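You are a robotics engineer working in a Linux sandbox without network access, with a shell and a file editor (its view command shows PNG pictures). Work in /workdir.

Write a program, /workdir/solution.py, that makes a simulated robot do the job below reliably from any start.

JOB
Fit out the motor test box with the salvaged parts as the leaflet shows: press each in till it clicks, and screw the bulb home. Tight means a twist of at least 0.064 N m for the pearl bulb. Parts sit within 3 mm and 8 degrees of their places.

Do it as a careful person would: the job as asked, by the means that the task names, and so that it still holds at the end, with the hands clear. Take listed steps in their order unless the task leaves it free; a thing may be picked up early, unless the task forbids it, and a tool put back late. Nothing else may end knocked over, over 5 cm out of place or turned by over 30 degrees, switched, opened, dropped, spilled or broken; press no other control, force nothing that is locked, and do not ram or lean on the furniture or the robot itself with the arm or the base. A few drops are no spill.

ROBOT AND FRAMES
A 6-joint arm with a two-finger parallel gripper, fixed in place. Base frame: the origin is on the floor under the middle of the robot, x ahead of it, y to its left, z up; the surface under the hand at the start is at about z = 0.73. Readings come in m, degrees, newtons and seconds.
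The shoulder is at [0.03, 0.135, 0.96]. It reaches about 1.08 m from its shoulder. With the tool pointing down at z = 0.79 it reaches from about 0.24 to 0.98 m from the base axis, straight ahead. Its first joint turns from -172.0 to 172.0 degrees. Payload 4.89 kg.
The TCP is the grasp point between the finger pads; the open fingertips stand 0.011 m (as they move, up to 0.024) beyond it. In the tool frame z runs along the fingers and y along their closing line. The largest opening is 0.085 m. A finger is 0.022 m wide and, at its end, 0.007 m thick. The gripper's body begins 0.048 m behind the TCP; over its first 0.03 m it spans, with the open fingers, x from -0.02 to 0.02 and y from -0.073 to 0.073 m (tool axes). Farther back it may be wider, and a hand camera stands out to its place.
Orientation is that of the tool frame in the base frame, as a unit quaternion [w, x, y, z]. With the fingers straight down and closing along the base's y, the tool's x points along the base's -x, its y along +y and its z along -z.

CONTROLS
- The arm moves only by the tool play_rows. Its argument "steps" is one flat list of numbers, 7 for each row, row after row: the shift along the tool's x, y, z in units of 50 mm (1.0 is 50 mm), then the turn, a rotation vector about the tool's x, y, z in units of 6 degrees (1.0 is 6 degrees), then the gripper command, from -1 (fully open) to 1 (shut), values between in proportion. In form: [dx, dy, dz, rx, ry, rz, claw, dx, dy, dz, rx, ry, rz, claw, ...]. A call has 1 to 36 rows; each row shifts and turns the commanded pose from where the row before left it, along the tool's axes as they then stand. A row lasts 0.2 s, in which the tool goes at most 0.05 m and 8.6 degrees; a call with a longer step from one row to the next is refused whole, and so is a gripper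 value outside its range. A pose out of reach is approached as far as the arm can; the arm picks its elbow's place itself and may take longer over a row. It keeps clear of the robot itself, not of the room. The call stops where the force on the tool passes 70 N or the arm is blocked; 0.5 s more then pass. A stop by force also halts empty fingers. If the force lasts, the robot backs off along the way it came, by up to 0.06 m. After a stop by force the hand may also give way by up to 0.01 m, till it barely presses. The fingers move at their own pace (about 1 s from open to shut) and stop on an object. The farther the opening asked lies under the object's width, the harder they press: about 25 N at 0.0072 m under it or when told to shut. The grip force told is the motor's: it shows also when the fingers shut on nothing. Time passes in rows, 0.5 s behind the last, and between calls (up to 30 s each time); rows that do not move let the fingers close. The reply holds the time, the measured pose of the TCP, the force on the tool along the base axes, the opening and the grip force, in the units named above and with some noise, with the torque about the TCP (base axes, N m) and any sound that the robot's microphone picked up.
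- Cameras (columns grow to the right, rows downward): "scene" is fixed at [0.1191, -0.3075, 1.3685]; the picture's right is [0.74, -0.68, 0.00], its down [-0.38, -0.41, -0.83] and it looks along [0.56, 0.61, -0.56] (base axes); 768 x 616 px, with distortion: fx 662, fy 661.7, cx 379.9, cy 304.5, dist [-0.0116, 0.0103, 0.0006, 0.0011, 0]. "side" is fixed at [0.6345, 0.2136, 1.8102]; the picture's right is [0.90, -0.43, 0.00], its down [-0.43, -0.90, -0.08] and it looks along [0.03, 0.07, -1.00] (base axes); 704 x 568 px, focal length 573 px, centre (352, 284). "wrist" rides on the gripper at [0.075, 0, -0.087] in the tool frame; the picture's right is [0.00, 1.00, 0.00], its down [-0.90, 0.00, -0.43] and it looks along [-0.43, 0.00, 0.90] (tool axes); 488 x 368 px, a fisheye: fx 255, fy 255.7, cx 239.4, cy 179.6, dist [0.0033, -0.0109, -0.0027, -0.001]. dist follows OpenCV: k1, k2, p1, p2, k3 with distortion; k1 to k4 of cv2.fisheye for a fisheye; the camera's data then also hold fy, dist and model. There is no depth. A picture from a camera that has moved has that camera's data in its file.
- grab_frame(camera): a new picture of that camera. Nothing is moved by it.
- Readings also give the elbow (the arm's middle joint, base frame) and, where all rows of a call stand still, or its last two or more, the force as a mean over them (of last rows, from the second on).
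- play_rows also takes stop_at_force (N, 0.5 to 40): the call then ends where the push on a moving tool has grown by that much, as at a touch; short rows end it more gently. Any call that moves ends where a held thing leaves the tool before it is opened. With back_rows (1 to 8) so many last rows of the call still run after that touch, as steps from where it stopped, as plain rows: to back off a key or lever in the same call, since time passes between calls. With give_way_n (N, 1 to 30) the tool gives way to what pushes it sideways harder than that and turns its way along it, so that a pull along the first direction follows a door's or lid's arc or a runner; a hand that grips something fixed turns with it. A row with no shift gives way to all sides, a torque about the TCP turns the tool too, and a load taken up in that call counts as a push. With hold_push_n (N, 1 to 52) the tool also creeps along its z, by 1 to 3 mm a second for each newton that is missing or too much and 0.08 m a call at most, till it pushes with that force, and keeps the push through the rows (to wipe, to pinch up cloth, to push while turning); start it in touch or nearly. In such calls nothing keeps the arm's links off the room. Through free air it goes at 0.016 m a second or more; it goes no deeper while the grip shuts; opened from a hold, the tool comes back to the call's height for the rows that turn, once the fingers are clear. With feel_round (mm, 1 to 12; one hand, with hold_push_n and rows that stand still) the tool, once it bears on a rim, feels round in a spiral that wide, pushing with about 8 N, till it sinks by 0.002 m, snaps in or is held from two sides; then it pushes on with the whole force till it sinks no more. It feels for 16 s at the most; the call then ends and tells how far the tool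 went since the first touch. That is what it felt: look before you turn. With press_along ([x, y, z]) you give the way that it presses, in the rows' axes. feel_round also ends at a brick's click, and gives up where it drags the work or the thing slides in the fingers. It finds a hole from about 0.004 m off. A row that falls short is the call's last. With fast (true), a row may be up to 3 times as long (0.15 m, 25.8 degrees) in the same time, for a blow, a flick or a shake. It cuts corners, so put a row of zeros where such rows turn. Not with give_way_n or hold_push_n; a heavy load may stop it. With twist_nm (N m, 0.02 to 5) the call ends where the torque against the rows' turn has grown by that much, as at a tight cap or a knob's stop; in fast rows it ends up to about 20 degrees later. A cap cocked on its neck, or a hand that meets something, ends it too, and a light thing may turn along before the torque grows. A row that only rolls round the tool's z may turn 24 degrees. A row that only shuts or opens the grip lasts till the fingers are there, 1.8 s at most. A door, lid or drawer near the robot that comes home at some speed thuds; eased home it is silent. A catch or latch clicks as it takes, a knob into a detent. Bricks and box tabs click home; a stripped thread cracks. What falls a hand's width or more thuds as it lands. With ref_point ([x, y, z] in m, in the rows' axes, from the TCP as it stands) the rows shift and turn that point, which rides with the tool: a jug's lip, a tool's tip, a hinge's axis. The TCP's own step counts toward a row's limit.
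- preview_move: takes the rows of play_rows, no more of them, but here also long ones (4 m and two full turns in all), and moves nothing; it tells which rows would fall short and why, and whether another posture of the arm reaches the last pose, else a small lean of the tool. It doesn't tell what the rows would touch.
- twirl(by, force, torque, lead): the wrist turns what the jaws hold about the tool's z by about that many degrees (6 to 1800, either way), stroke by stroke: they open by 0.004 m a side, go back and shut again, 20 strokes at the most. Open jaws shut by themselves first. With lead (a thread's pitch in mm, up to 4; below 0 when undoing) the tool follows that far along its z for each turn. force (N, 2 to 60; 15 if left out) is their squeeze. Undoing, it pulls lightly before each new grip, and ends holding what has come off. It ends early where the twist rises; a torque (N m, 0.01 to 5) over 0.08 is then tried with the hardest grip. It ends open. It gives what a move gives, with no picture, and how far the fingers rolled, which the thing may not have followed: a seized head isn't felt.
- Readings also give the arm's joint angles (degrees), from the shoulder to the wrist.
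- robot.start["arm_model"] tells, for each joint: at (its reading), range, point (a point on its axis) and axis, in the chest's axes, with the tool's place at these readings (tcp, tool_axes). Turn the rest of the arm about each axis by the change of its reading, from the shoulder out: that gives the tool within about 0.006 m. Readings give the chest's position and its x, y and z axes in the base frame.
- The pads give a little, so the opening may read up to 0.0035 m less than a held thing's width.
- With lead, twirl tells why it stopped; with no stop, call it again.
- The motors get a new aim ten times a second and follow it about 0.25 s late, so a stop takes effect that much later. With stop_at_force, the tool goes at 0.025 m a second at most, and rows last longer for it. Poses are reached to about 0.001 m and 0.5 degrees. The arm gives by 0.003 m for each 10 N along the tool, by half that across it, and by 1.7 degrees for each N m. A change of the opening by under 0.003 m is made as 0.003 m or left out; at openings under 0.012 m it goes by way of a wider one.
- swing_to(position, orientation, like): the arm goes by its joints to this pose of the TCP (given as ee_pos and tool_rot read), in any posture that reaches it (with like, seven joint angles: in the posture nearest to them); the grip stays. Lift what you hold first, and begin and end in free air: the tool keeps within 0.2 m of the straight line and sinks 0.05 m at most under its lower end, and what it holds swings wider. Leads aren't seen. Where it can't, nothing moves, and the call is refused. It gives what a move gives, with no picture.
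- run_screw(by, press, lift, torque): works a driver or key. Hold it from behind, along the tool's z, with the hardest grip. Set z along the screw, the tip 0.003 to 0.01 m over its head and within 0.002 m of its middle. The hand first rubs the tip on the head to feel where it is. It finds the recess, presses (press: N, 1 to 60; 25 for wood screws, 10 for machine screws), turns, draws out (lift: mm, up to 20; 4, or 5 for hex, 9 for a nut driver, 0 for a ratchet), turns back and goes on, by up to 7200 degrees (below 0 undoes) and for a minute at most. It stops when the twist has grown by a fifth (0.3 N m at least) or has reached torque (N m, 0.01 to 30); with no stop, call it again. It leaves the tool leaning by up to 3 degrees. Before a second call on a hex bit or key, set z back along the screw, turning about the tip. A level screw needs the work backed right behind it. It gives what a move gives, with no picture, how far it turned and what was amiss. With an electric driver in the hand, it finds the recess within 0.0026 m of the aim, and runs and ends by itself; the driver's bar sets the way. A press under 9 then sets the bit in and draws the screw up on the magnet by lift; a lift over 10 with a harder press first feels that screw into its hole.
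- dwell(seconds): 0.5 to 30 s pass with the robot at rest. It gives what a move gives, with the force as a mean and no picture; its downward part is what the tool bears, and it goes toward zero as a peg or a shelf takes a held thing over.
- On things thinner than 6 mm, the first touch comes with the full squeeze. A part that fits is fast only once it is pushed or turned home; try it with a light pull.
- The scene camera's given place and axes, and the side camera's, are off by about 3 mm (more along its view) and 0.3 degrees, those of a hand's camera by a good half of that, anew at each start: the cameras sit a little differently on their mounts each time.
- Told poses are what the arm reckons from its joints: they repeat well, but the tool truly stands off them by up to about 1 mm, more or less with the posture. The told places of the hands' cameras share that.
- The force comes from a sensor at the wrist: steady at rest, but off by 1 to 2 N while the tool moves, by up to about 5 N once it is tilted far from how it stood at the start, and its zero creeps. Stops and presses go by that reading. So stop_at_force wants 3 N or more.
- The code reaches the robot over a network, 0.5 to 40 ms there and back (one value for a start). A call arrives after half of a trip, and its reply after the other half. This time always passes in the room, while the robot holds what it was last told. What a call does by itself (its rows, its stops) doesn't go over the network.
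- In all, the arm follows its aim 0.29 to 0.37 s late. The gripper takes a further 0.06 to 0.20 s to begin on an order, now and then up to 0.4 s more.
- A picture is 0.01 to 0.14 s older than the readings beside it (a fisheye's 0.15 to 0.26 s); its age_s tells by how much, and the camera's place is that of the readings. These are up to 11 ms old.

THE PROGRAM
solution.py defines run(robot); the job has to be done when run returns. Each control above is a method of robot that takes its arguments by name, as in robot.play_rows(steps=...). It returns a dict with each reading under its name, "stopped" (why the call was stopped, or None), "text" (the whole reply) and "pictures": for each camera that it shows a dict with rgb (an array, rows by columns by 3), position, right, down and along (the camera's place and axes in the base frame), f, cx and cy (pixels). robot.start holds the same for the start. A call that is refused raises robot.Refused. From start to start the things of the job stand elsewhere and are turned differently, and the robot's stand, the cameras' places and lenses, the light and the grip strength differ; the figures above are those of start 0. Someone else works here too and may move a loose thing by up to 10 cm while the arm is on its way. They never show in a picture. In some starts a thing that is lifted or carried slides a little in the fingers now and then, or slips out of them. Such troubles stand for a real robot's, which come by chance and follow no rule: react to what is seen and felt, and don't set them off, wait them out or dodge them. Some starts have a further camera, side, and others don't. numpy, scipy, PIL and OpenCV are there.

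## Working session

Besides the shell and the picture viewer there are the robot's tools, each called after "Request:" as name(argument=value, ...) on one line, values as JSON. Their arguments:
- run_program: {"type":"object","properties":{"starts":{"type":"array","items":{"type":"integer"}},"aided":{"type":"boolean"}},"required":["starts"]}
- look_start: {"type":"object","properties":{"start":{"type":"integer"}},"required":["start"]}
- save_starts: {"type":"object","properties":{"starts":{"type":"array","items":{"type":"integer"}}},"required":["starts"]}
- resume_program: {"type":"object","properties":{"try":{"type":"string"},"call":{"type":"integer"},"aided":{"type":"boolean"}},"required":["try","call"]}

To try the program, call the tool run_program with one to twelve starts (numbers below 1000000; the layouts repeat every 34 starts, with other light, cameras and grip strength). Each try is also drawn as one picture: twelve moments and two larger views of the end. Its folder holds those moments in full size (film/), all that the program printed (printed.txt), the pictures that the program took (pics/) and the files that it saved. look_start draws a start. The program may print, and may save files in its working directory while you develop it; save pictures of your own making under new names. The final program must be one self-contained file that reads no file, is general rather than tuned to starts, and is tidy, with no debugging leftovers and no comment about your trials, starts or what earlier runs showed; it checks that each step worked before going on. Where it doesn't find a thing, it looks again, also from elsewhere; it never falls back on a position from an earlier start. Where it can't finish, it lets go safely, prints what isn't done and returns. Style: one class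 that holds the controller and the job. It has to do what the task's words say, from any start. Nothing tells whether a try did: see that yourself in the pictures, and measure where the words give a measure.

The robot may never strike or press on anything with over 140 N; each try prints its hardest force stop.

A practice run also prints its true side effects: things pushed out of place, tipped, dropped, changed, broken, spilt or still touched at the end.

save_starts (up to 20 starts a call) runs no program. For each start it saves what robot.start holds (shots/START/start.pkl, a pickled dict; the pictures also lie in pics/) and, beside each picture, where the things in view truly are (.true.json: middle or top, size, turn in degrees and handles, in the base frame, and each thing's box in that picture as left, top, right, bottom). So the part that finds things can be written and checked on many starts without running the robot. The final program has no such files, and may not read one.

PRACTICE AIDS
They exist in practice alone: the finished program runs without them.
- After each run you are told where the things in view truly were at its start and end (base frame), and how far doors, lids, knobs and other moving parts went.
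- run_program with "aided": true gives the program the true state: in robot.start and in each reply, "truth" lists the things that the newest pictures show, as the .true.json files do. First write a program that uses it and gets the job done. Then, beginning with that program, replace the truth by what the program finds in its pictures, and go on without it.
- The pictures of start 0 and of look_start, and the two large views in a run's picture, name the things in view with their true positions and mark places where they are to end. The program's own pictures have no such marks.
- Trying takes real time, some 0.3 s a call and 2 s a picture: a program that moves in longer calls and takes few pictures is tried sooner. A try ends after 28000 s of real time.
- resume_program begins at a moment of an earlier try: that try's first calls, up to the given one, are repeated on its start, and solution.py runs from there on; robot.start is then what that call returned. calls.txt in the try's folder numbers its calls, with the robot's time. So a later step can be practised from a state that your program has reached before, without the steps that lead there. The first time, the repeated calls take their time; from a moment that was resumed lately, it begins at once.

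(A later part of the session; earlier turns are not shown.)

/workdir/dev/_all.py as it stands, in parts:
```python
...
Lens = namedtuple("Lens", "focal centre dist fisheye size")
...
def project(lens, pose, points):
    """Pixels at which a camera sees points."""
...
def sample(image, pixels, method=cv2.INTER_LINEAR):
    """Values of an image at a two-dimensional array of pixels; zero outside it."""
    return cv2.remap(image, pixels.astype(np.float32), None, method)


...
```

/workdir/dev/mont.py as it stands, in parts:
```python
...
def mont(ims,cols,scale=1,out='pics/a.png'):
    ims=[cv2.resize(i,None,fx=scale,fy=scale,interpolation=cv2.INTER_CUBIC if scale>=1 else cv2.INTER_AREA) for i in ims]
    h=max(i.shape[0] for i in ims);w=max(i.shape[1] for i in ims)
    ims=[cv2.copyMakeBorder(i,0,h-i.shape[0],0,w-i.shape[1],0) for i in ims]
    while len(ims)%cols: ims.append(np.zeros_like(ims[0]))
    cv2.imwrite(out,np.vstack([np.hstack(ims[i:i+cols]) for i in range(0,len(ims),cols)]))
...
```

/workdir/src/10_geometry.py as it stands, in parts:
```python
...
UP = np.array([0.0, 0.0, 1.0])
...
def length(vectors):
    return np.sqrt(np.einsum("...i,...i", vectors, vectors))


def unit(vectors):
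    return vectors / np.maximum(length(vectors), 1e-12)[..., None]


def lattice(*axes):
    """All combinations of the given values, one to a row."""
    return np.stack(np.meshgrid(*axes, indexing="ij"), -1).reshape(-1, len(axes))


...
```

Request:
run_program(starts=[13,14,15,16,17,18,19,20,21,22,23,24], aided=true)

```text
start 13: the program ran to its end; ended at 155 s after 95 calls; force stops 0; side effects: none; picture: runs/010_start13/film.png
truly, at the start (base frame, m): porcelain fuse middle [0.739, 0.188, 0.752], turned -138.0 degrees; porcelain fuse middle [0.565, 0.581, 0.752], turned -27.0 degrees; porcelain fuse middle [0.828, 0.028, 0.74], turned -12.0 degrees; black relay middle [0.61, 0.585, 0.764], turned -90.0 degrees; blue relay middle [0.616, 0.11, 0.761], turned 98.0 degrees; grey capacitor middle [0.72, 0.706, 0.764], turned 155.0 degrees; yellow capacitor middle [0.75, 0.34, 0.77], turned 50.0 degrees; green pilot light middle [0.492, 0.453, 0.765], turned 151.0 degrees; red jumper link middle [0.579, 0.681, 0.76], turned 59.0 degrees; red jumper link middle [0.405, 0.312, 0.736], turned -141.0 degrees; pearl bulb middle [0.7, 0.585, 0.778], turned -90.0 degrees
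truly, at the end (base frame, m): porcelain fuse middle [0.739, 0.188, 0.752], turned -138.0 degrees; porcelain fuse middle [0.565, 0.581, 0.752], turned -27.0 degrees; porcelain fuse middle [0.828, 0.028, 0.74], turned -12.0 degrees; black relay middle [0.61, 0.585, 0.764], turned -90.0 degrees; blue relay middle [0.616, 0.11, 0.761], turned 98.0 degrees; grey capacitor middle [0.72, 0.706, 0.764], turned 155.0 degrees; yellow capacitor middle [0.75, 0.34, 0.77], turned 50.0 degrees; green pilot light middle [0.492, 0.453, 0.765], turned 151.0 degrees; red jumper link middle [0.579, 0.681, 0.76], turned 59.0 degrees; red jumper link middle [0.405, 0.312, 0.736], turned -141.0 degrees; pearl bulb middle [0.7, 0.585, 0.778], turned -90.0 degrees; leaflet middle [0.88, 0.37, 0.863], turned -90.0 degrees; motor test box middle [0.62, 0.37, 0.773], turned -90.0 degrees
[0.62004211 0.36976597 0.72998048] [ 0.          0.         -0.19440983] [-0.00112493  0.0002565  -0.00141588] [-0.08574981 -0.03099529  0.04462701]
46 views 221.59143209457397 5.832607695

start 14: the program ran to its end; ended at 128 s after 76 calls; force stops 0; side effects: none; picture: runs/010_start14/film.png
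truly, at the start (base frame, m): porcelain fuse middle [0.821, 0.217, 0.743], turned 0.0 degrees; porcelain fuse middle [0.499, 0.615, 0.75], turned -64.0 degrees; porcelain fuse middle [0.649, 0.092, 0.764], turned -126.0 degrees; black relay middle [0.607, 0.569, 0.756], turned 174.0 degrees; blue relay middle [0.712, -0.062, 0.742], turned 99.0 degrees; grey capacitor middle [0.772, 0.707, 0.764], turned 178.0 degrees; yellow capacitor middle [0.71, 0.165, 0.759], turned -85.0 degrees; green pilot light middle [0.539, 0.503, 0.765], turned 6.0 degrees; red jumper link middle [0.708, 0.647, 0.76], turned -114.0 degrees; red jumper link middle [0.505, 0.102, 0.748], turned -123.0 degrees; pearl bulb middle [0.787, 0.595, 0.778], turned -58.0 degrees; motor test box middle [0.67, 0.37, 0.773], turned -90.0 degrees; fittings board middle [0.66, 0.37, 0.745], turned -90.0 degrees
truly, at the end (base frame, m): porcelain fuse middle [0.821, 0.217, 0.743], turned 0.0 degrees; porcelain fuse middle [0.499, 0.615, 0.75], turned -64.0 degrees; porcelain fuse middle [0.649, 0.092, 0.764], turned -126.0 degrees; black relay middle [0.627, 0.601, 0.756], turned -148.0 degrees; blue relay middle [0.712, -0.062, 0.742], turned 99.0 degrees; grey capacitor middle [0.772, 0.707, 0.764], turned 178.0 degrees; yellow capacitor middle [0.71, 0.165, 0.759], turned -85.0 degrees; green pilot light middle [0.539, 0.503, 0.765], turned 6.0 degrees; red jumper link middle [0.708, 0.647, 0.76], turned -114.0 degrees; red jumper link middle [0.505, 0.102, 0.748], turned -123.0 degrees; pearl bulb middle [0.787, 0.595, 0.778], turned -58.0 degrees; motor test box middle [0.67, 0.37, 0.773], turned -90.0 degrees; leaflet middle [0.93, 0.37, 0.863], turned -90.0 degrees; fittings board middle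 [0.66, 0.37, 0.745], turned -90.0 degrees
[0.66997988 0.37010795 0.72920161] [ 0.          0.         -0.02461484] [-8.60303215e-05 -1.75851812e-04  1.51714377e-03] [-0.0925418   0.19067445  0.10725523]
37 views 156.45290899276733 5.392084034

start 15: the program ran to its end; ended at 135 s after 86 calls; force stops 0; side effects: none; picture: runs/010_start15/film.png
truly, at the start (base frame, m): porcelain fuse middle [0.659, 0.046, 0.752], turned -57.0 degrees; porcelain fuse middle [0.449, 0.543, 0.743], turned -178.0 degrees; porcelain fuse middle [0.726, 0.01, 0.755], turned 59.0 degrees; black relay middle [0.577, 0.458, 0.761], turned -121.0 degrees; blue relay middle [0.634, -0.051, 0.761], turned -126.0 degrees; grey capacitor middle [0.768, 0.515, 0.764], turned 101.0 degrees; yellow capacitor middle [0.737, 0.057, 0.77], turned -53.0 degrees; green pilot light middle [0.476, 0.352, 0.765], turned 106.0 degrees; red jumper link middle [0.648, 0.568, 0.76], turned -26.0 degrees; red jumper link middle [0.44, 0.126, 0.748], turned -100.0 degrees; pearl bulb middle [0.7, 0.485, 0.778], turned -90.0 degrees; motor test box middle [0.62, 0.27, 0.773], turned -90.0 degrees; fittings board middle [0.61, 0.27, 0.745], turned -90.0 degrees
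truly, at the end (base frame, m): porcelain fuse middle [0.659, 0.046, 0.752], turned -57.0 degrees; porcelain fuse middle [0.449, 0.543, 0.743], turned -178.0 degrees; porcelain fuse middle [0.726, 0.01, 0.755], turned 59.0 degrees; black relay middle [0.577, 0.458, 0.761], turned -121.0 degrees; blue relay middle [0.634, -0.051, 0.761], turned -126.0 degrees; grey capacitor middle [0.768, 0.515, 0.764], turned 101.0 degrees; yellow capacitor middle [0.737, 0.057, 0.77], turned -53.0 degrees; green pilot light middle [0.476, 0.352, 0.765], turned 106.0 degrees; red jumper link middle [0.648, 0.568, 0.76], turned -26.0 degrees; red jumper link middle [0.44, 0.126, 0.748], turned -100.0 degrees; pearl bulb middle [0.7, 0.485, 0.778], turned -90.0 degrees; motor test box middle [0.62, 0.27, 0.773], turned -90.0 degrees; fittings board middle [0.61, 0.27, 0.745], turned -90.0 degrees
[0.62093702 0.26970854 0.72966169] [ 0.          0.         -0.11946019] [-0.0004575  -0.00268607  0.00110116] [-0.07582022 -0.14738443  0.00504503]
42 views 207.15551209449768 5.418858051

start 16: the program ran to its end; ended at 146 s after 94 calls; force stops 0; side effects: none; picture: runs/010_start16/film.png
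truly, at the start (base frame, m): porcelain fuse middle [0.563, -0.217, 0.752], turned 98.0 degrees; porcelain fuse middle [0.568, 0.264, 0.755], turned -26.0 degrees; porcelain fuse middle [0.787, -0.349, 0.752], turned -128.0 degrees; black relay middle [0.61, 0.185, 0.764], turned -90.0 degrees; blue relay middle [0.644, -0.364, 0.749], turned -22.0 degrees; grey capacitor middle [0.759, 0.306, 0.764], turned -50.0 degrees; yellow capacitor middle [0.668, -0.245, 0.77], turned 77.0 degrees; green pilot light middle [0.482, 0.26, 0.765], turned -5.0 degrees; red jumper link middle [0.685, 0.358, 0.736], turned -26.0 degrees; red jumper link middle [0.523, -0.3, 0.76], turned 145.0 degrees; pearl bulb middle [0.7, 0.185, 0.778], turned -90.0 degrees; motor test box middle [0.62, -0.03, 0.773], turned -90.0 degrees; fittings board middle [0.61, -0.03, 0.745], turned -90.0 degrees
truly, at the end (base frame, m): porcelain fuse middle [0.563, -0.217, 0.752], turned 98.0 degrees; porcelain fuse middle [0.568, 0.264, 0.755], turned -26.0 degrees; porcelain fuse middle [0.787, -0.349, 0.752], turned -128.0 degrees; black relay middle [0.61, 0.185, 0.764], turned -90.0 degrees; blue relay middle [0.644, -0.364, 0.749], turned -22.0 degrees; grey capacitor middle [0.759, 0.306, 0.764], turned -50.0 degrees; yellow capacitor middle [0.668, -0.245, 0.77], turned 77.0 degrees; green pilot light middle [0.482, 0.26, 0.765], turned -5.0 degrees; red jumper link middle [0.685, 0.358, 0.736], turned -26.0 degrees; red jumper link middle [0.523, -0.3, 0.76], turned 145.0 degrees; pearl bulb middle [0.7, 0.185, 0.778], turned -90.0 degrees; leaflet middle [0.871, -0.013, 0.863], turned -91.0 degrees; motor test box middle [0.62, -0.03, 0.773], turned -90.0 degrees; fittings board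 middle [0.61, -0.03, 0.745], turned -90.0 degrees
[ 0.62012304 -0.0297802   0.72989979] [0.         0.         0.25483883] [0.00040948 0.00011618 0.00041904] [ 0.20776996  0.16325716 -0.28314637]
46 views 195.03490662574768 5.114028096

start 17: the program ran to its end; ended at 134 s after 78 calls; force stops 0; side effects: none; picture: runs/010_start17/film.png
truly, at the start (base frame, m): porcelain fuse middle [0.757, 0.215, 0.75], turned 4.0 degrees; porcelain fuse middle [0.397, 0.703, 0.74], turned -27.0 degrees; porcelain fuse middle [0.766, 0.108, 0.75], turned -171.0 degrees; black relay middle [0.639, 0.645, 0.763], turned -161.0 degrees; blue relay middle [0.584, 0.024, 0.742], turned 24.0 degrees; grey capacitor middle [0.561, 0.672, 0.759], turned -35.0 degrees; yellow capacitor middle [0.684, 0.236, 0.765], turned -164.0 degrees; green pilot light middle [0.455, 0.602, 0.753], turned 41.0 degrees; red jumper link middle [0.761, 0.755, 0.748], turned 59.0 degrees; red jumper link middle [0.486, 0.262, 0.76], turned -143.0 degrees; pearl bulb middle [0.7, 0.635, 0.778], turned -90.0 degrees
truly, at the end (base frame, m): porcelain fuse middle [0.757, 0.215, 0.75], turned 4.0 degrees; porcelain fuse middle [0.397, 0.703, 0.74], turned -27.0 degrees; porcelain fuse middle [0.766, 0.108, 0.75], turned -171.0 degrees; black relay middle [0.639, 0.645, 0.763], turned -161.0 degrees; blue relay middle [0.584, 0.024, 0.742], turned 24.0 degrees; grey capacitor middle [0.561, 0.672, 0.759], turned -35.0 degrees; yellow capacitor middle [0.684, 0.236, 0.765], turned -164.0 degrees; green pilot light middle [0.455, 0.602, 0.753], turned 41.0 degrees; red jumper link middle [0.761, 0.755, 0.748], turned 59.0 degrees; red jumper link middle [0.486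, 0.262, 0.76], turned -143.0 degrees; pearl bulb middle [0.7, 0.635, 0.778], turned -90.0 degrees; leaflet middle [0.88, 0.42, 0.863], turned -90.0 degrees; motor test box middle [0.62, 0.42, 0.773], turned -90.0 degrees; fittings board middle [0.61, 0.42, 0.745], turned -90.0 degrees
[0.62020432 0.42185576 0.7303403 ] [0.         0.         0.32055342] [ 7.84406055e-04  2.20958578e-04 -8.29316766e-05] [ 0.30932956  0.10366802 -0.39500824]
no low view yellow capacitor
38 views 165.66546440124512 5.360294272

start 18: the program ran to its end; ended at 141 s after 84 calls; force stops 0; side effects: none; picture: runs/010_start18/film.png
truly, at the start (base frame, m): porcelain fuse middle [0.61, 0.155, 0.764], turned -90.0 degrees; porcelain fuse middle [0.449, 0.566, 0.741], turned 12.0 degrees; porcelain fuse middle [0.749, 0.102, 0.752], turned -115.0 degrees; black relay middle [0.61, 0.585, 0.764], turned -90.0 degrees; blue relay middle [0.608, 0.114, 0.754], turned 135.0 degrees; grey capacitor middle [0.57, 0.708, 0.764], turned 58.0 degrees; yellow capacitor middle [0.749, 0.171, 0.77], turned -69.0 degrees; green pilot light middle [0.472, 0.507, 0.765], turned -9.0 degrees; red jumper link middle [0.764, 0.678, 0.748], turned 93.0 degrees; red jumper link middle [0.416, 0.173, 0.736], turned -153.0 degrees; pearl bulb middle [0.7, 0.585, 0.778], turned -90.0 degrees; motor test box middle [0.62, 0.37, 0.773], turned -90.0 degrees; fittings board middle [0.61, 0.37, 0.745], turned -90.0 degrees
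truly, at the end (base frame, m): porcelain fuse middle [0.61, 0.155, 0.764], turned -90.0 degrees; porcelain fuse middle [0.449, 0.566, 0.741], turned 12.0 degrees; porcelain fuse middle [0.749, 0.102, 0.752], turned -115.0 degrees; black relay middle [0.61, 0.585, 0.764], turned -90.0 degrees; blue relay middle [0.608, 0.114, 0.754], turned 135.0 degrees; grey capacitor middle [0.57, 0.708, 0.764], turned 58.0 degrees; yellow capacitor middle [0.749, 0.171, 0.77], turned -69.0 degrees; green pilot light middle [0.472, 0.507, 0.765], turned -9.0 degrees; red jumper link middle [0.764, 0.678, 0.748], turned 93.0 degrees; red jumper link middle [0.416, 0.173, 0.736], turned -153.0 degrees; pearl bulb middle [0.7, 0.585, 0.778], turned -90.0 degrees; leaflet middle [0.883, 0.368, 0.863], turned -89.0 degrees; motor test box middle [0.62, 0.37, 0.773], turned -90.0 degrees; fittings board middle [0.61, 0.37, 0.745], turned -90.0 degrees
[0.6200328  0.37009796 0.73019495] [0.         0.         0.15460684] [-0.00041163  0.00158774 -0.00182897] [ 0.2070665   0.0607582  -0.21622323]
41 views 193.70924997329712 5.287104868

start 19: the program ran to its end; ended at 122 s after 74 calls; force stops 0; side effects: none; picture: runs/010_start19/film.png
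truly, at the start (base frame, m): porcelain fuse middle [0.71, 0.105, 0.764], turned -90.0 degrees; porcelain fuse middle [0.52, 0.461, 0.752], turned -89.0 degrees; porcelain fuse middle [0.8, 0.067, 0.755], turned 131.0 degrees; black relay middle [0.71, 0.535, 0.764], turned -90.0 degrees; blue relay middle [0.668, -0.013, 0.749], turned -84.0 degrees; grey capacitor middle [0.75, 0.611, 0.776], turned 53.0 degrees; yellow capacitor middle [0.8, 0.109, 0.774], turned 0.0 degrees; green pilot light middle [0.583, 0.41, 0.765], turned 109.0 degrees; red jumper link middle [0.702, 0.658, 0.748], turned -83.0 degrees; red jumper link middle [0.591, 0.087, 0.76], turned -40.0 degrees; pearl bulb middle [0.8, 0.535, 0.778], turned -90.0 degrees; motor test box middle [0.72, 0.32, 0.773], turned -90.0 degrees; fittings board middle [0.71, 0.32, 0.745], turned -90.0 degrees
truly, at the end (base frame, m): porcelain fuse middle [0.71, 0.105, 0.764], turned -90.0 degrees; porcelain fuse middle [0.52, 0.461, 0.752], turned -89.0 degrees; porcelain fuse middle [0.8, 0.067, 0.755], turned 131.0 degrees; black relay middle [0.71, 0.535, 0.764], turned -90.0 degrees; blue relay middle [0.668, -0.013, 0.749], turned -84.0 degrees; grey capacitor middle [0.75, 0.611, 0.776], turned 53.0 degrees; yellow capacitor middle [0.8, 0.109, 0.774], turned 0.0 degrees; green pilot light middle [0.583, 0.41, 0.765], turned 109.0 degrees; red jumper link middle [0.702, 0.658, 0.748], turned -83.0 degrees; red jumper link middle [0.591, 0.087, 0.76], turned -40.0 degrees; pearl bulb middle [0.8, 0.535, 0.778], turned -90.0 degrees; motor test box middle [0.72, 0.32, 0.773], turned -90.0 degrees; fittings board middle [0.71, 0.32, 0.745], turned -90.0 degrees; leaflet middle [0.976, 0.333, 0.863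], turned -89.0 degrees
[0.71980184 0.32017492 0.72956707] [ 0.          0.         -0.02606672] [ 0.00044499  0.00013332 -0.0003759 ] [ 0.11970214  0.00919218 -0.084918  ]
36 views 179.85941362380981 4.894631156

start 20: the program ran to its end; ended at 119 s after 80 calls; force stops 0; side effects: none; picture: runs/010_start20/film.png
truly, at the start (base frame, m): porcelain fuse middle [0.664, 0.168, 0.752], turned -111.0 degrees; porcelain fuse middle [0.442, 0.425, 0.74], turned 35.0 degrees; porcelain fuse middle [0.597, 0.124, 0.763], turned -170.0 degrees; black relay middle [0.61, 0.585, 0.764], turned -90.0 degrees; blue relay middle [0.623, 0.03, 0.749], turned -7.0 degrees; grey capacitor middle [0.723, 0.74, 0.747], turned -25.0 degrees; yellow capacitor middle [0.735, 0.166, 0.77], turned -4.0 degrees; green pilot light middle [0.514, 0.625, 0.765], turned 52.0 degrees; red jumper link middle [0.61, 0.66, 0.762], turned 0.0 degrees; red jumper link middle [0.44, 0.208, 0.748], turned 48.0 degrees; pearl bulb middle [0.7, 0.585, 0.778], turned -90.0 degrees
truly, at the end (base frame, m): porcelain fuse middle [0.664, 0.168, 0.752], turned -111.0 degrees; porcelain fuse middle [0.442, 0.425, 0.74], turned 35.0 degrees; porcelain fuse middle [0.597, 0.124, 0.763], turned -170.0 degrees; black relay middle [0.61, 0.585, 0.764], turned -90.0 degrees; blue relay middle [0.623, 0.03, 0.749], turned -7.0 degrees; grey capacitor middle [0.723, 0.74, 0.747], turned -25.0 degrees; yellow capacitor middle [0.735, 0.166, 0.77], turned -4.0 degrees; green pilot light middle [0.514, 0.625, 0.765], turned 52.0 degrees; red jumper link middle [0.61, 0.66, 0.762], turned 0.0 degrees; red jumper link middle [0.44, 0.208, 0.748], turned 48.0 degrees; pearl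 bulb middle [0.7, 0.585, 0.778], turned -90.0 degrees; leaflet middle [0.879, 0.355, 0.863], turned -89.0 degrees; motor test box middle [0.62, 0.37, 0.773], turned -90.0 degrees; fittings board middle [0.61, 0.37, 0.745], turned -90.0 degrees
[0.62019966 0.36980017 0.73040683] [ 0.          0.         -0.02444144] [-5.88823166e-05 -2.80154375e-04  1.59092970e-04] [ 0.05070743 -0.22395455 -0.18486472]
39 views 179.05959630012512 5.147702702

start 21: the program ran to its end; ended at 131 s after 79 calls; force stops 0; side effects: none; picture: runs/010_start21/film.png
truly, at the start (base frame, m): porcelain fuse middle [0.709, 0.056, 0.764], turned -90.0 degrees; porcelain fuse middle [0.657, 0.516, 0.752], turned -76.0 degrees; porcelain fuse middle [0.708, -0.122, 0.75], turned 7.0 degrees; black relay middle [0.666, 0.469, 0.762], turned 173.0 degrees; blue relay middle [0.739, -0.033, 0.761], turned -20.0 degrees; grey capacitor middle [0.751, 0.66, 0.747], turned 6.0 degrees; yellow capacitor middle [0.766, 0.072, 0.755], turned -132.0 degrees; green pilot light middle [0.591, 0.602, 0.753], turned -48.0 degrees; red jumper link middle [0.836, 0.608, 0.748], turned -139.0 degrees; red jumper link middle [0.638, 0.012, 0.76], turned 86.0 degrees; pearl bulb middle [0.8, 0.485, 0.778], turned -90.0 degrees; motor test box middle [0.72, 0.27, 0.773], turned -90.0 degrees; fittings board middle [0.71, 0.27, 0.745], turned -90.0 degrees
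truly, at the end (base frame, m): porcelain fuse middle [0.709, 0.056, 0.764], turned -90.0 degrees; porcelain fuse middle [0.657, 0.516, 0.752], turned -76.0 degrees; porcelain fuse middle [0.708, -0.122, 0.75], turned 7.0 degrees; black relay middle [0.666, 0.469, 0.762], turned 173.0 degrees; blue relay middle [0.739, -0.033, 0.761], turned -20.0 degrees; grey capacitor middle [0.751, 0.66, 0.747], turned 6.0 degrees; yellow capacitor middle [0.766, 0.072, 0.755], turned -132.0 degrees; green pilot light middle [0.591, 0.602, 0.753], turned -48.0 degrees; red jumper link middle [0.836, 0.608, 0.748], turned -139.0 degrees; red jumper link middle [0.638, 0.012, 0.76], turned 86.0 degrees; pearl bulb middle [0.8, 0.485, 0.778], turned -90.0 degrees; motor test box middle [0.72, 0.27, 0.773], turned -90.0 degrees; fittings board middle [0.71, 0.27, 0.745], turned -90.0 degrees; cross screwdriver middle [0.615, 0.98, 0.745], turned 90.0 degrees
[0.7199438  0.26986487 0.7290189 ] [0.         0.         0.10030269] [-0.00051033  0.00273852 -0.00077612] [ 0.1235151   0.01248177 -0.05436835]
38 views 196.64897656440735 4.596058757

start 22: the program ran to its end; ended at 138 s after 82 calls; force stops 0; side effects: none; picture: runs/010_start22/film.png
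truly, at the start (base frame, m): porcelain fuse middle [0.638, 0.165, 0.764], turned 167.0 degrees; porcelain fuse middle [0.48, 0.665, 0.752], turned 101.0 degrees; porcelain fuse middle [0.815, 0.017, 0.752], turned 37.0 degrees; black relay middle [0.66, 0.585, 0.764], turned -90.0 degrees; blue relay middle [0.799, 0.118, 0.761], turned 43.0 degrees; grey capacitor middle [0.818, 0.688, 0.764], turned -112.0 degrees; yellow capacitor middle [0.75, 0.155, 0.772], turned 0.0 degrees; green pilot light middle [0.539, 0.367, 0.765], turned -119.0 degrees; red jumper link middle [0.634, 0.689, 0.76], turned 23.0 degrees; red jumper link middle [0.58, 0.188, 0.76], turned -10.0 degrees; pearl bulb middle [0.75, 0.585, 0.778], turned -90.0 degrees
truly, at the end (base frame, m): porcelain fuse middle [0.638, 0.165, 0.764], turned 167.0 degrees; porcelain fuse middle [0.48, 0.665, 0.752], turned 101.0 degrees; porcelain fuse middle [0.815, 0.017, 0.752], turned 37.0 degrees; black relay middle [0.66, 0.585, 0.764], turned -90.0 degrees; blue relay middle [0.799, 0.118, 0.761], turned 43.0 degrees; grey capacitor middle [0.818, 0.688, 0.764], turned -112.0 degrees; yellow capacitor middle [0.75, 0.155, 0.772], turned 0.0 degrees; green pilot light middle [0.539, 0.367, 0.765], turned -119.0 degrees; red jumper link middle [0.634, 0.689, 0.76], turned 23.0 degrees; red jumper link middle [0.58, 0.188, 0.76], turned -10.0 degrees; pearl bulb middle [0.75, 0.585, 0.778], turned -90.0 degrees; motor test box middle [0.67, 0.37, 0.773], turned -90.0 degrees; leaflet middle [0.923, 0.412, 0.863], turned -89.0 degrees; fittings board middle [0.66, 0.37, 0.745], turned -90.0 degrees
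[0.66975925 0.37064483 0.7295278 ] [0.         0.         0.06941396] [-8.15670319e-05  1.02847117e-03 -8.52392103e-04] [-0.06643382 -0.03122796 -0.06615812]
40 views 201.94806289672852 5.265084431

start 23: the program ran to its end; ended at 133 s after 80 calls; force stops 0; side effects: none; picture: runs/010_start23/film.png
truly, at the start (base frame, m): porcelain fuse middle [0.61, 0.205, 0.764], turned -90.0 degrees; porcelain fuse middle [0.422, 0.593, 0.74], turned 16.0 degrees; porcelain fuse middle [0.67, 0.171, 0.752], turned 40.0 degrees; black relay middle [0.61, 0.635, 0.764], turned -90.0 degrees; blue relay middle [0.607, 0.081, 0.749], turned -15.0 degrees; grey capacitor middle [0.589, 0.801, 0.747], turned -3.0 degrees; yellow capacitor middle [0.7, 0.205, 0.772], turned 0.0 degrees; green pilot light middle [0.459, 0.319, 0.753], turned 89.0 degrees; red jumper link middle [0.646, 0.732, 0.76], turned 28.0 degrees; red jumper link middle [0.49, 0.202, 0.76], turned -42.0 degrees; pearl bulb middle [0.666, 0.618, 0.778], turned -175.0 degrees
truly, at the end (base frame, m): porcelain fuse middle [0.61, 0.205, 0.764], turned -90.0 degrees; porcelain fuse middle [0.422, 0.593, 0.74], turned 16.0 degrees; porcelain fuse middle [0.67, 0.171, 0.752], turned 40.0 degrees; black relay middle [0.61, 0.635, 0.764], turned -90.0 degrees; blue relay middle [0.607, 0.081, 0.749], turned -15.0 degrees; grey capacitor middle [0.579, 0.802, 0.747], turned -4.0 degrees; yellow capacitor middle [0.7, 0.205, 0.772], turned 0.0 degrees; green pilot light middle [0.459, 0.319, 0.753], turned 89.0 degrees; red jumper link middle [0.631, 0.784, 0.748], turned 64.0 degrees; red jumper link middle [0.49, 0.202, 0.76], turned -42.0 degrees; pearl bulb middle [0.648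, 0.688, 0.761], turned 175.0 degrees; motor test box middle [0.62, 0.42, 0.773], turned -90.0 degrees; fittings board middle [0.61, 0.42, 0.745], turned -90.0 degrees; leaflet middle [0.879, 0.422, 0.863], turned -89.0 degrees
[0.62010355 0.4196044  0.72959796] [ 0.          0.         -0.01649697] [-0.00055178  0.00065214  0.00167769] [-0.07990887  0.05333019 -0.15790937]
39 views 168.82716059684753 5.16617887

start 24: the program ran to its end; ended at 122 s after 74 calls; force stops 0; side effects: none; picture: runs/010_start24/film.png
truly, at the start (base frame, m): porcelain fuse middle [0.662, 0.081, 0.752], turned -110.0 degrees; porcelain fuse middle [0.544, 0.497, 0.742], turned 5.0 degrees; porcelain fuse middle [0.721, -0.02, 0.764], turned -77.0 degrees; black relay middle [0.678, 0.479, 0.762], turned 169.0 degrees; blue relay middle [0.846, -0.106, 0.742], turned 0.0 degrees; grey capacitor middle [0.674, 0.535, 0.776], turned -158.0 degrees; yellow capacitor middle [0.866, 0.077, 0.751], turned -102.0 degrees; green pilot light middle [0.588, 0.434, 0.765], turned -179.0 degrees; red jumper link middle [0.751, 0.573, 0.748], turned -56.0 degrees; red jumper link middle [0.63, -0.004, 0.76], turned 95.0 degrees; pearl bulb middle [0.8, 0.485, 0.778], turned -90.0 degrees; motor test box middle [0.72, 0.27, 0.773], turned -90.0 degrees; fittings board middle [0.71, 0.27, 0.745], turned -90.0 degrees
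truly, at the end (base frame, m): porcelain fuse middle [0.662, 0.081, 0.752], turned -110.0 degrees; porcelain fuse middle [0.544, 0.497, 0.742], turned 5.0 degrees; porcelain fuse middle [0.721, -0.02, 0.764], turned -77.0 degrees; black relay middle [0.678, 0.479, 0.762], turned 169.0 degrees; blue relay middle [0.846, -0.106, 0.742], turned 0.0 degrees; grey capacitor middle [0.674, 0.535, 0.776], turned -158.0 degrees; yellow capacitor middle [0.866, 0.077, 0.751], turned -102.0 degrees; green pilot light middle [0.588, 0.434, 0.765], turned -179.0 degrees; red jumper link middle [0.751, 0.573, 0.748], turned -56.0 degrees; red jumper link middle [0.63, -0.004, 0.76], turned 95.0 degrees; pearl bulb middle [0.8, 0.485, 0.778], turned -90.0 degrees; motor test box middle [0.72, 0.27, 0.773], turned -90.0 degrees; fittings board middle [0.71, 0.27, 0.745], turned -90.0 degrees
[0.71954865 0.27055204 0.72967577] [ 0.          0.         -0.08885343] [ 0.00191357  0.00110399 -0.00311491] [-0.09409732 -0.06667992  0.30875979]
36 views 189.32065963745117 5.113196243
```

Request:
run_program(starts=[26,27,28,29,30,31,32,33], aided=true)

```text
start 26: the program ran to its end; ended at 137 s after 86 calls; force stops 0; side effects: none; picture: runs/011_start26/film.png
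truly, at the start (base frame, m): porcelain fuse middle [0.61, 0.055, 0.764], turned -90.0 degrees; porcelain fuse middle [0.411, 0.57, 0.74], turned -70.0 degrees; porcelain fuse middle [0.766, -0.061, 0.743], turned -27.0 degrees; black relay middle [0.557, 0.479, 0.756], turned -94.0 degrees; blue relay middle [0.654, -0.064, 0.749], turned 178.0 degrees; grey capacitor middle [0.745, 0.541, 0.776], turned 102.0 degrees; yellow capacitor middle [0.779, 0.272, 0.755], turned -91.0 degrees; green pilot light middle [0.399, 0.24, 0.742], turned 110.0 degrees; red jumper link middle [0.575, 0.627, 0.736], turned 4.0 degrees; red jumper link middle [0.521, -0.027, 0.76], turned 19.0 degrees; pearl bulb middle [0.659, 0.475, 0.778], turned -1.0 degrees
truly, at the end (base frame, m): porcelain fuse middle [0.61, 0.055, 0.764], turned -90.0 degrees; porcelain fuse middle [0.411, 0.57, 0.74], turned -70.0 degrees; porcelain fuse middle [0.766, -0.061, 0.743], turned -27.0 degrees; black relay middle [0.557, 0.479, 0.756], turned -94.0 degrees; blue relay middle [0.654, -0.064, 0.749], turned 178.0 degrees; grey capacitor middle [0.745, 0.541, 0.776], turned 102.0 degrees; yellow capacitor middle [0.779, 0.272, 0.755], turned -91.0 degrees; green pilot light middle [0.399, 0.24, 0.742], turned 110.0 degrees; red jumper link middle [0.575, 0.627, 0.736], turned 4.0 degrees; red jumper link middle [0.521, -0.027, 0.76], turned 19.0 degrees; pearl bulb middle [0.659, 0.475, 0.778], turned -1.0 degrees; leaflet middle [0.88, 0.27, 0.863], turned -90.0 degrees; motor test box middle [0.62, 0.27, 0.773], turned -90.0 degrees; fittings board middle [0.61, 0.27, 0.745], turned -90.0 degrees
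[0.61954921 0.27002268 0.73060725] [0.         0.         0.09505592] [-0.00040461  0.00070005  0.00107275] [-0.07889996  0.22619541 -0.19053256]
no low view yellow capacitor
42 views 132.95110201835632 5.04593442

start 27: the program ran to its end; ended at 128 s after 78 calls; force stops 0; side effects: none; picture: runs/011_start27/film.png
truly, at the start (base frame, m): porcelain fuse middle [0.823, 0.072, 0.743], turned 179.0 degrees; porcelain fuse middle [0.464, 0.295, 0.74], turned -38.0 degrees; porcelain fuse middle [0.664, -0.132, 0.752], turned 83.0 degrees; black relay middle [0.7, 0.302, 0.756], turned 103.0 degrees; blue relay middle [0.708, -0.178, 0.761], turned -89.0 degrees; grey capacitor middle [0.588, 0.524, 0.747], turned 155.0 degrees; yellow capacitor middle [0.75, -0.095, 0.772], turned 0.0 degrees; green pilot light middle [0.479, 0.373, 0.753], turned 125.0 degrees; red jumper link middle [0.812, 0.441, 0.748], turned -79.0 degrees; red jumper link middle [0.6, -0.26, 0.736], turned -64.0 degrees; pearl bulb middle [0.75, 0.335, 0.778], turned -90.0 degrees; motor test box middle [0.67, 0.12, 0.773], turned -90.0 degrees; fittings board middle [0.66, 0.12, 0.745], turned -90.0 degrees; leaflet middle [0.935, 0.01, 0.863], turned -90.0 degrees
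truly, at the end (base frame, m): porcelain fuse middle [0.823, 0.072, 0.743], turned 179.0 degrees; porcelain fuse middle [0.464, 0.295, 0.74], turned -38.0 degrees; porcelain fuse middle [0.664, -0.132, 0.752], turned 83.0 degrees; black relay middle [0.7, 0.302, 0.756], turned 103.0 degrees; blue relay middle [0.708, -0.178, 0.761], turned -89.0 degrees; grey capacitor middle [0.588, 0.524, 0.747], turned 155.0 degrees; yellow capacitor middle [0.75, -0.095, 0.772], turned 0.0 degrees; green pilot light middle [0.479, 0.373, 0.753], turned 125.0 degrees; red jumper link middle [0.812, 0.441, 0.748], turned -79.0 degrees; red jumper link middle [0.6, -0.26, 0.736], turned -64.0 degrees; pearl bulb middle [0.75, 0.335, 0.778], turned -90.0 degrees; motor test box middle [0.67, 0.12, 0.773], turned -90.0 degrees; fittings board middle [0.66, 0.12, 0.745], turned -90.0 degrees; leaflet middle [0.935, 0.01, 0.863], turned -90.0 degrees
[0.66970695 0.11996124 0.73074342] [0.         0.         0.06348163] [-9.58855243e-05  9.42288557e-04 -3.76567651e-04] [0.01110398 0.30142539 0.25792903]
38 views 138.50444889068604 5.358120872

start 28: the program ran to its end; ended at 133 s after 82 calls; force stops 0; side effects: none; picture: runs/011_start28/film.png
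truly, at the start (base frame, m): porcelain fuse middle [0.61, -0.045, 0.764], turned -90.0 degrees; porcelain fuse middle [0.461, 0.539, 0.752], turned 26.0 degrees; porcelain fuse middle [0.521, -0.22, 0.75], turned 134.0 degrees; black relay middle [0.57, 0.376, 0.762], turned -93.0 degrees; blue relay middle [0.807, -0.094, 0.742], turned 62.0 degrees; grey capacitor middle [0.661, 0.444, 0.759], turned 172.0 degrees; yellow capacitor middle [0.7, -0.045, 0.772], turned 0.0 degrees; green pilot light middle [0.47, 0.38, 0.765], turned -109.0 degrees; red jumper link middle [0.768, 0.439, 0.748], turned -115.0 degrees; red jumper link middle [0.48, 0.028, 0.76], turned 80.0 degrees; pearl bulb middle [0.7, 0.385, 0.778], turned -90.0 degrees; motor test box middle [0.62, 0.17, 0.773], turned -90.0 degrees; fittings board middle [0.61, 0.17, 0.745], turned -90.0 degrees
truly, at the end (base frame, m): porcelain fuse middle [0.61, -0.045, 0.764], turned -90.0 degrees; porcelain fuse middle [0.461, 0.539, 0.752], turned 26.0 degrees; porcelain fuse middle [0.521, -0.22, 0.75], turned 134.0 degrees; black relay middle [0.57, 0.376, 0.762], turned -93.0 degrees; blue relay middle [0.807, -0.094, 0.742], turned 62.0 degrees; grey capacitor middle [0.661, 0.444, 0.759], turned 172.0 degrees; yellow capacitor middle [0.7, -0.045, 0.772], turned 0.0 degrees; green pilot light middle [0.47, 0.38, 0.765], turned -109.0 degrees; red jumper link middle [0.768, 0.439, 0.748], turned -115.0 degrees; red jumper link middle [0.48, 0.028, 0.76], turned 80.0 degrees; pearl bulb middle [0.7, 0.385, 0.778], turned -90.0 degrees; leaflet middle [0.87, 0.161, 0.863], turned -89.0 degrees; motor test box middle [0.62, 0.17, 0.773], turned -90.0 degrees; fittings board middle [0.61, 0.17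, 0.745], turned -90.0 degrees
[0.62030926 0.16987804 0.72981837] [0.         0.         0.03621098] [-8.36553490e-04 -4.33372726e-05 -2.75735088e-04] [ 0.0610454   0.20008037 -0.11627127]
40 views 131.43435192108154 4.954909007

start 29: the program ran to its end; ended at 130 s after 80 calls; force stops 0; side effects: none; picture: runs/011_start29/film.png
truly, at the start (base frame, m): porcelain fuse middle [0.61, 0.255, 0.764], turned -90.0 degrees; porcelain fuse middle [0.45, 0.727, 0.747], turned 9.0 degrees; porcelain fuse middle [0.582, 0.2, 0.755], turned -37.0 degrees; black relay middle [0.61, 0.685, 0.764], turned -90.0 degrees; blue relay middle [0.653, 0.184, 0.761], turned -87.0 degrees; grey capacitor middle [0.747, 0.762, 0.776], turned 93.0 degrees; yellow capacitor middle [0.7, 0.255, 0.772], turned 0.0 degrees; green pilot light middle [0.473, 0.576, 0.765], turned 3.0 degrees; red jumper link middle [0.576, 0.75, 0.76], turned -94.0 degrees; red jumper link middle [0.446, 0.236, 0.748], turned 41.0 degrees; pearl bulb middle [0.7, 0.685, 0.778], turned -90.0 degrees
truly, at the end (base frame, m): porcelain fuse middle [0.61, 0.255, 0.764], turned -90.0 degrees; porcelain fuse middle [0.45, 0.727, 0.747], turned 9.0 degrees; porcelain fuse middle [0.582, 0.2, 0.755], turned -37.0 degrees; black relay middle [0.61, 0.685, 0.764], turned -90.0 degrees; blue relay middle [0.653, 0.184, 0.761], turned -87.0 degrees; grey capacitor middle [0.747, 0.762, 0.776], turned 93.0 degrees; yellow capacitor middle [0.7, 0.255, 0.772], turned 0.0 degrees; green pilot light middle [0.473, 0.576, 0.765], turned 3.0 degrees; red jumper link middle [0.576, 0.75, 0.76], turned -94.0 degrees; red jumper link middle [0.446, 0.236, 0.748], turned 41.0 degrees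; pearl bulb middle [0.7, 0.685, 0.778], turned -90.0 degrees; leaflet middle [0.883, 0.504, 0.863], turned -90.0 degrees; motor test box middle [0.62, 0.47, 0.773], turned -90.0 degrees; fittings board middle [0.61, 0.47, 0.745], turned -90.0 degrees
[0.61979428 0.46977542 0.73004983] [ 0.          0.         -0.37637182] [0.0012108  0.00172343 0.00125281] [-0.14474558 -0.18096193  0.54199253]
39 views 125.58677268028259 4.658152342

start 30: the program ran to its end; ended at 118 s after 76 calls; force stops 0; side effects: none; picture: runs/011_start30/film.png
truly, at the start (base frame, m): porcelain fuse middle [0.61, 0.055, 0.764], turned -90.0 degrees; porcelain fuse middle [0.392, 0.392, 0.74], turned 93.0 degrees; porcelain fuse middle [0.636, -0.066, 0.75], turned 65.0 degrees; black relay middle [0.61, 0.485, 0.764], turned -90.0 degrees; blue relay middle [0.582, 0.003, 0.761], turned 149.0 degrees; grey capacitor middle [0.74, 0.563, 0.776], turned -85.0 degrees; yellow capacitor middle [0.7, 0.055, 0.772], turned 0.0 degrees; green pilot light middle [0.46, 0.492, 0.753], turned 82.0 degrees; red jumper link middle [0.584, 0.609, 0.748], turned 25.0 degrees; red jumper link middle [0.476, 0.139, 0.76], turned 28.0 degrees; pearl bulb middle [0.7, 0.485, 0.778], turned -90.0 degrees
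truly, at the end (base frame, m): porcelain fuse middle [0.61, 0.055, 0.764], turned -90.0 degrees; porcelain fuse middle [0.392, 0.392, 0.74], turned 93.0 degrees; porcelain fuse middle [0.636, -0.066, 0.75], turned 65.0 degrees; black relay middle [0.61, 0.485, 0.764], turned -90.0 degrees; blue relay middle [0.582, 0.003, 0.761], turned 149.0 degrees; grey capacitor middle [0.74, 0.563, 0.776], turned -85.0 degrees; yellow capacitor middle [0.7, 0.055, 0.772], turned 0.0 degrees; green pilot light middle [0.46, 0.492, 0.753], turned 82.0 degrees; red jumper link middle [0.584, 0.609, 0.748], turned 25.0 degrees; red jumper link middle [0.476, 0.139, 0.76], turned 28.0 degrees; pearl bulb middle [0.7, 0.485, 0.778], turned -90.0 degrees; motor test box middle [0.62, 0.27, 0.773], turned -90.0 degrees; fittings board middle [0.61, 0.27, 0.745], turned -90.0 degrees
[0.62025697 0.27008283 0.73006697] [0.         0.         0.32298733] [-9.32253060e-04 -4.43770215e-05 -2.71259917e-03] [-0.03276346  0.18478739 -0.23283631]
37 views 134.0879364013672 5.123915517

start 31: the program ran to its end; ended at 132 s after 80 calls; force stops 0; side effects: none; picture: runs/011_start31/film.png
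truly, at the start (base frame, m): porcelain fuse middle [0.61, -0.044, 0.764], turned -89.0 degrees; porcelain fuse middle [0.469, 0.544, 0.752], turned 7.0 degrees; porcelain fuse middle [0.619, -0.076, 0.755], turned 90.0 degrees; black relay middle [0.579, 0.365, 0.762], turned -164.0 degrees; blue relay middle [0.74, -0.189, 0.741], turned 101.0 degrees; grey capacitor middle [0.646, 0.543, 0.747], turned 14.0 degrees; yellow capacitor middle [0.7, -0.045, 0.772], turned 0.0 degrees; green pilot light middle [0.406, 0.352, 0.742], turned 148.0 degrees; red jumper link middle [0.801, 0.452, 0.736], turned -97.0 degrees; red jumper link middle [0.488, 0.267, 0.76], turned -66.0 degrees; pearl bulb middle [0.645, 0.368, 0.778], turned -172.0 degrees; motor test box middle [0.62, 0.17, 0.773], turned -90.0 degrees; fittings board middle [0.61, 0.17, 0.745], turned -90.0 degrees; leaflet middle [0.875, 0.198, 0.863], turned -89.0 degrees
truly, at the end (base frame, m): porcelain fuse middle [0.61, -0.044, 0.764], turned -89.0 degrees; porcelain fuse middle [0.469, 0.544, 0.752], turned 7.0 degrees; porcelain fuse middle [0.619, -0.076, 0.755], turned 90.0 degrees; black relay middle [0.579, 0.365, 0.762], turned -164.0 degrees; blue relay middle [0.74, -0.189, 0.741], turned 101.0 degrees; grey capacitor middle [0.646, 0.543, 0.747], turned 14.0 degrees; yellow capacitor middle [0.7, -0.045, 0.772], turned 0.0 degrees; green pilot light middle [0.406, 0.352, 0.742], turned 148.0 degrees; red jumper link middle [0.801, 0.452, 0.736], turned -97.0 degrees; red jumper link middle [0.488, 0.267, 0.76], turned -66.0 degrees; pearl bulb middle [0.645, 0.368, 0.778], turned -172.0 degrees; leaflet middle [0.875, 0.198, 0.863], turned -89.0 degrees; motor test box middle [0.62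, 0.17, 0.773], turned -90.0 degrees; fittings board middle [0.61, 0.17, 0.745], turned -90.0 degrees
[0.62008384 0.16953619 0.73005222] [ 0.          0.         -0.61247804] [0.00034113 0.0015095  0.00467524] [-0.03123833 -0.2070507   0.74492077]
39 views 126.69712543487549 4.990933869

start 32: the program ran to its end; ended at 140 s after 84 calls; force stops 0; side effects: none; picture: runs/011_start32/film.png
truly, at the start (base frame, m): porcelain fuse middle [0.572, 0.156, 0.765], turned -90.0 degrees; porcelain fuse middle [0.564, 0.595, 0.752], turned 61.0 degrees; porcelain fuse middle [0.736, -0.009, 0.74], turned -32.0 degrees; black relay middle [0.61, 0.585, 0.764], turned -90.0 degrees; blue relay middle [0.595, 0.108, 0.761], turned 99.0 degrees; grey capacitor middle [0.771, 0.744, 0.747], turned -15.0 degrees; yellow capacitor middle [0.747, 0.175, 0.77], turned 134.0 degrees; green pilot light middle [0.43, 0.595, 0.753], turned 90.0 degrees; red jumper link middle [0.566, 0.72, 0.736], turned 31.0 degrees; red jumper link middle [0.551, 0.053, 0.76], turned -143.0 degrees; pearl bulb middle [0.7, 0.585, 0.778], turned -90.0 degrees; motor test box middle [0.62, 0.37, 0.773], turned -90.0 degrees; fittings board middle [0.61, 0.37, 0.745], turned -90.0 degrees; leaflet middle [0.881, 0.395, 0.863], turned -90.0 degrees
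truly, at the end (base frame, m): porcelain fuse middle [0.572, 0.156, 0.765], turned -90.0 degrees; porcelain fuse middle [0.564, 0.595, 0.752], turned 61.0 degrees; porcelain fuse middle [0.736, -0.009, 0.74], turned -32.0 degrees; black relay middle [0.61, 0.585, 0.764], turned -90.0 degrees; blue relay middle [0.595, 0.108, 0.761], turned 99.0 degrees; grey capacitor middle [0.771, 0.744, 0.747], turned -15.0 degrees; yellow capacitor middle [0.747, 0.175, 0.77], turned 134.0 degrees; green pilot light middle [0.43, 0.595, 0.753], turned 90.0 degrees; red jumper link middle [0.566, 0.72, 0.736], turned 31.0 degrees; red jumper link middle [0.551, 0.053, 0.76], turned -143.0 degrees; pearl bulb middle [0.7, 0.585, 0.778], turned -90.0 degrees; motor test box middle [0.62, 0.37, 0.773], turned -90.0 degrees; fittings board middle [0.61, 0.37, 0.745], turned -90.0 degrees
[0.61944373 0.37009784 0.73008902] [0.         0.         0.02318566] [ 0.00094422  0.00096847 -0.00367144] [ 0.21405886  0.19995514 -0.11136722]
41 views 145.15066361427307 5.348711046

start 33: the program ran to its end; ended at 117 s after 74 calls; force stops 0; side effects: none; picture: runs/011_start33/film.png
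truly, at the start (base frame, m): porcelain fuse middle [0.558, -0.229, 0.752], turned -68.0 degrees; porcelain fuse middle [0.488, 0.192, 0.755], turned 4.0 degrees; porcelain fuse middle [0.804, -0.337, 0.752], turned -94.0 degrees; black relay middle [0.61, 0.185, 0.764], turned -90.0 degrees; blue relay middle [0.653, -0.306, 0.761], turned -141.0 degrees; grey capacitor middle [0.808, 0.223, 0.747], turned 50.0 degrees; yellow capacitor middle [0.774, -0.2, 0.753], turned 91.0 degrees; green pilot light middle [0.488, 0.115, 0.765], turned 176.0 degrees; red jumper link middle [0.575, 0.241, 0.76], turned -135.0 degrees; red jumper link middle [0.473, -0.028, 0.76], turned 100.0 degrees; pearl bulb middle [0.7, 0.185, 0.778], turned -90.0 degrees
truly, at the end (base frame, m): porcelain fuse middle [0.558, -0.229, 0.752], turned -68.0 degrees; porcelain fuse middle [0.488, 0.192, 0.755], turned 4.0 degrees; porcelain fuse middle [0.804, -0.337, 0.752], turned -94.0 degrees; black relay middle [0.61, 0.185, 0.764], turned -90.0 degrees; blue relay middle [0.653, -0.306, 0.761], turned -141.0 degrees; grey capacitor middle [0.808, 0.223, 0.747], turned 50.0 degrees; yellow capacitor middle [0.774, -0.2, 0.753], turned 91.0 degrees; green pilot light middle [0.488, 0.115, 0.765], turned 176.0 degrees; red jumper link middle [0.575, 0.241, 0.76], turned -135.0 degrees; red jumper link middle [0.473, -0.028, 0.76], turned 100.0 degrees; pearl bulb middle [0.7, 0.185, 0.778], turned -90.0 degrees; leaflet middle [0.88, -0.03, 0.863], turned -90.0 degrees; motor test box middle [0.62, -0.03, 0.773], turned -90.0 degrees; fittings board middle [0.61, -0.03, 0.745], turned -90.0 degrees
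[ 0.62062436 -0.02981785  0.72988537] [0.         0.         0.13382675] [-0.0023822  -0.0003711   0.00131001] [ 0.07164243  0.27033317 -0.23187344]
no low view yellow capacitor
36 views 135.3784840106964 5.109378881
```

```bash
cd /workdir
cat > dev/data.py <<'E'
from load import *
NAME={'porcelain fuse':'fuse','red jumper link':'jumper link','green pilot light':'pilot light','pearl bulb':'bulb'}
def data(s):
    d=pickle.load(open(sorted(glob.glob(f'/workdir/runs/0[01][0189]_start{s}/data.pkl'))[0],'rb'))
    d['views']=[SimpleNamespace(rgb=v['rgb'],lens=Lens(*v['lens']),tool=v['tool'],pose=v['pose'],clear=d['clear']) for v in d['views']]
    for k in('truth','end'):
        d[k+'_all']=d[k]
        d[k]=[dict(t,kind=NAME.get(t['name'],t['name'])) for t in d[k] if t['size'][0]<.1 and 'screw' not in t['name']]
    return SimpleNamespace(**d)
def crop(v,c,n=160,res=.0005):
    eye=v.pose[:3,3]; z=unit(c-eye); up=UP if abs(z[2])<.97 else -v.pose[:3,1]
    x=unit(np.cross(z,up)); y=np.cross(z,x); g=(np.arange(n)-(n-1)/2)*res
    px=project(v.lens,v.pose,c+g[None,:,None]*x+g[:,None,None]*y)
    return sample(v.rgb,px,cv2.INTER_CUBIC),sample(v.clear,px)
def near_views(d,c,k=6):
    out=[]
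    for v in d.views:
        if sample(v.clear,project(v.lens,v.pose,c+lattice(*[[-.012,.012]]*3))[None]).min()>.9: out.append(v)
    return sorted(out,key=lambda v:length(v.pose[:3,3]-c))[:k]
E
cat dev/mont.py
cat > dev/t8.py <<'E'
from data import *
kind=sys.argv[1]; ims=[]
for s in map(int,sys.argv[3:]):
    d=data(s)
    for t in d.truth:
        if t['kind']==kind:
            c=np.array(t['centre'])
            print(s,t['size'],t['yaw'],t['tilt'],t['foot_top_z'],[round(length(v.pose[:3,3]-c),2) for v in near_views(d,c,9)])
            for v in near_views(d,c,int(sys.argv[2])): ims.append(crop(v,c,192,.0004)[0][...,::-1])
mont(ims,8,1)
E
python3 dev/t8.py fuse 4 1 3 9 14
```

```text
import sys,cv2,numpy as np
def mont(ims,cols,scale=1,out='pics/a.png'):
    ims=[cv2.resize(i,None,fx=scale,fy=scale,interpolation=cv2.INTER_CUBIC if scale>=1 else cv2.INTER_AREA) for i in ims]
    h=max(i.shape[0] for i in ims);w=max(i.shape[1] for i in ims)
    ims=[cv2.copyMakeBorder(i,0,h-i.shape[0],0,w-i.shape[1],0) for i in ims]
    while len(ims)%cols: ims.append(np.zeros_like(ims[0]))
    cv2.imwrite(out,np.vstack([np.hstack(ims[i:i+cols]) for i in range(0,len(ims),cols)]))
if __name__=='__main__':
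    mont([cv2.imread(f) for f in sys.argv[4:]],int(sys.argv[2]),float(sys.argv[3]),sys.argv[1])
1 [0.02, 0.044, 0.041] -24.0 98 [0.74, 0.765] [np.float64(0.12), np.float64(0.12), np.float64(0.15), np.float64(0.27), np.float64(0.29), np.float64(0.31), np.float64(0.35), np.float64(0.36), np.float64(0.37)]
1 [0.02, 0.044, 0.041] 176.0 98 [0.728, 0.753] [np.float64(0.12), np.float64(0.12), np.float64(0.15), np.float64(0.18), np.float64(0.19), np.float64(0.25), np.float64(0.3), np.float64(0.3), np.float64(0.33)]
1 [0.02, 0.044, 0.041] 88.0 180 [0.73, 0.771] [np.float64(0.12), np.float64(0.18), np.float64(0.18), np.float64(0.21), np.float64(0.27), np.float64(0.32), np.float64(0.35), np.float64(0.44), np.float64(0.49)]
3 [0.02, 0.044, 0.041] 170.0 98 [0.74, 0.765] [np.float64(0.12), np.float64(0.12), np.float64(0.12), np.float64(0.31), np.float64(0.33), np.float64(0.4), np.float64(0.41), np.float64(0.45), np.float64(0.51)]
3 [0.02, 0.044, 0.041] 3.0 98 [0.728, 0.753] [np.float64(0.12), np.float64(0.12), np.float64(0.2), np.float64(0.21), np.float64(0.28), np.float64(0.29), np.float64(0.31), np.float64(0.38), np.float64(0.4)]
3 [0.02, 0.044, 0.041] -168.0 103 [0.726, 0.77] [np.float64(0.15), np.float64(0.16), np.float64(0.17), np.float64(0.19), np.float64(0.29), np.float64(0.3), np.float64(0.3), np.float64(0.32), np.float64(0.38)]
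9 [0.02, 0.044, 0.041] -159.0 65 [0.737, 0.772] [np.float64(0.11), np.float64(0.12), np.float64(0.18), np.float64(0.2), np.float64(0.24), np.float64(0.24), np.float64(0.27), np.float64(0.28), np.float64(0.29)]
9 [0.02, 0.044, 0.041] -155.0 60 [0.724, 0.762] [np.float64(0.12), np.float64(0.12), np.float64(0.15), np.float64(0.26), np.float64(0.29), np.float64(0.32), np.float64(0.43)]
9 [0.02, 0.044, 0.041] 9.0 103 [0.726, 0.778] [np.float64(0.12), np.float64(0.12), np.float64(0.12), np.float64(0.31), np.float64(0.37), np.float64(0.4), np.float64(0.49), np.float64(0.65), np.float64(0.65)]
14 [0.02, 0.044, 0.041] 0.0 51 [0.722, 0.764] [np.float64(0.15), np.float64(0.15), np.float64(0.15), np.float64(0.18), np.float64(0.22), np.float64(0.29), np.float64(0.3), np.float64(0.34), np.float64(0.36)]
14 [0.02, 0.044, 0.041] -64.0 0 [0.73, 0.771] [np.float64(0.1), np.float64(0.16), np.float64(0.21), np.float64(0.28), np.float64(0.3), np.float64(0.35), np.float64(0.42), np.float64(0.58)]
14 [0.02, 0.044, 0.041] -126.0 0 [0.744, 0.785] [np.float64(0.12), np.float64(0.12), np.float64(0.12), np.float64(0.21), np.float64(0.23), np.float64(0.27), np.float64(0.27), np.float64(0.28), np.float64(0.31)]
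```

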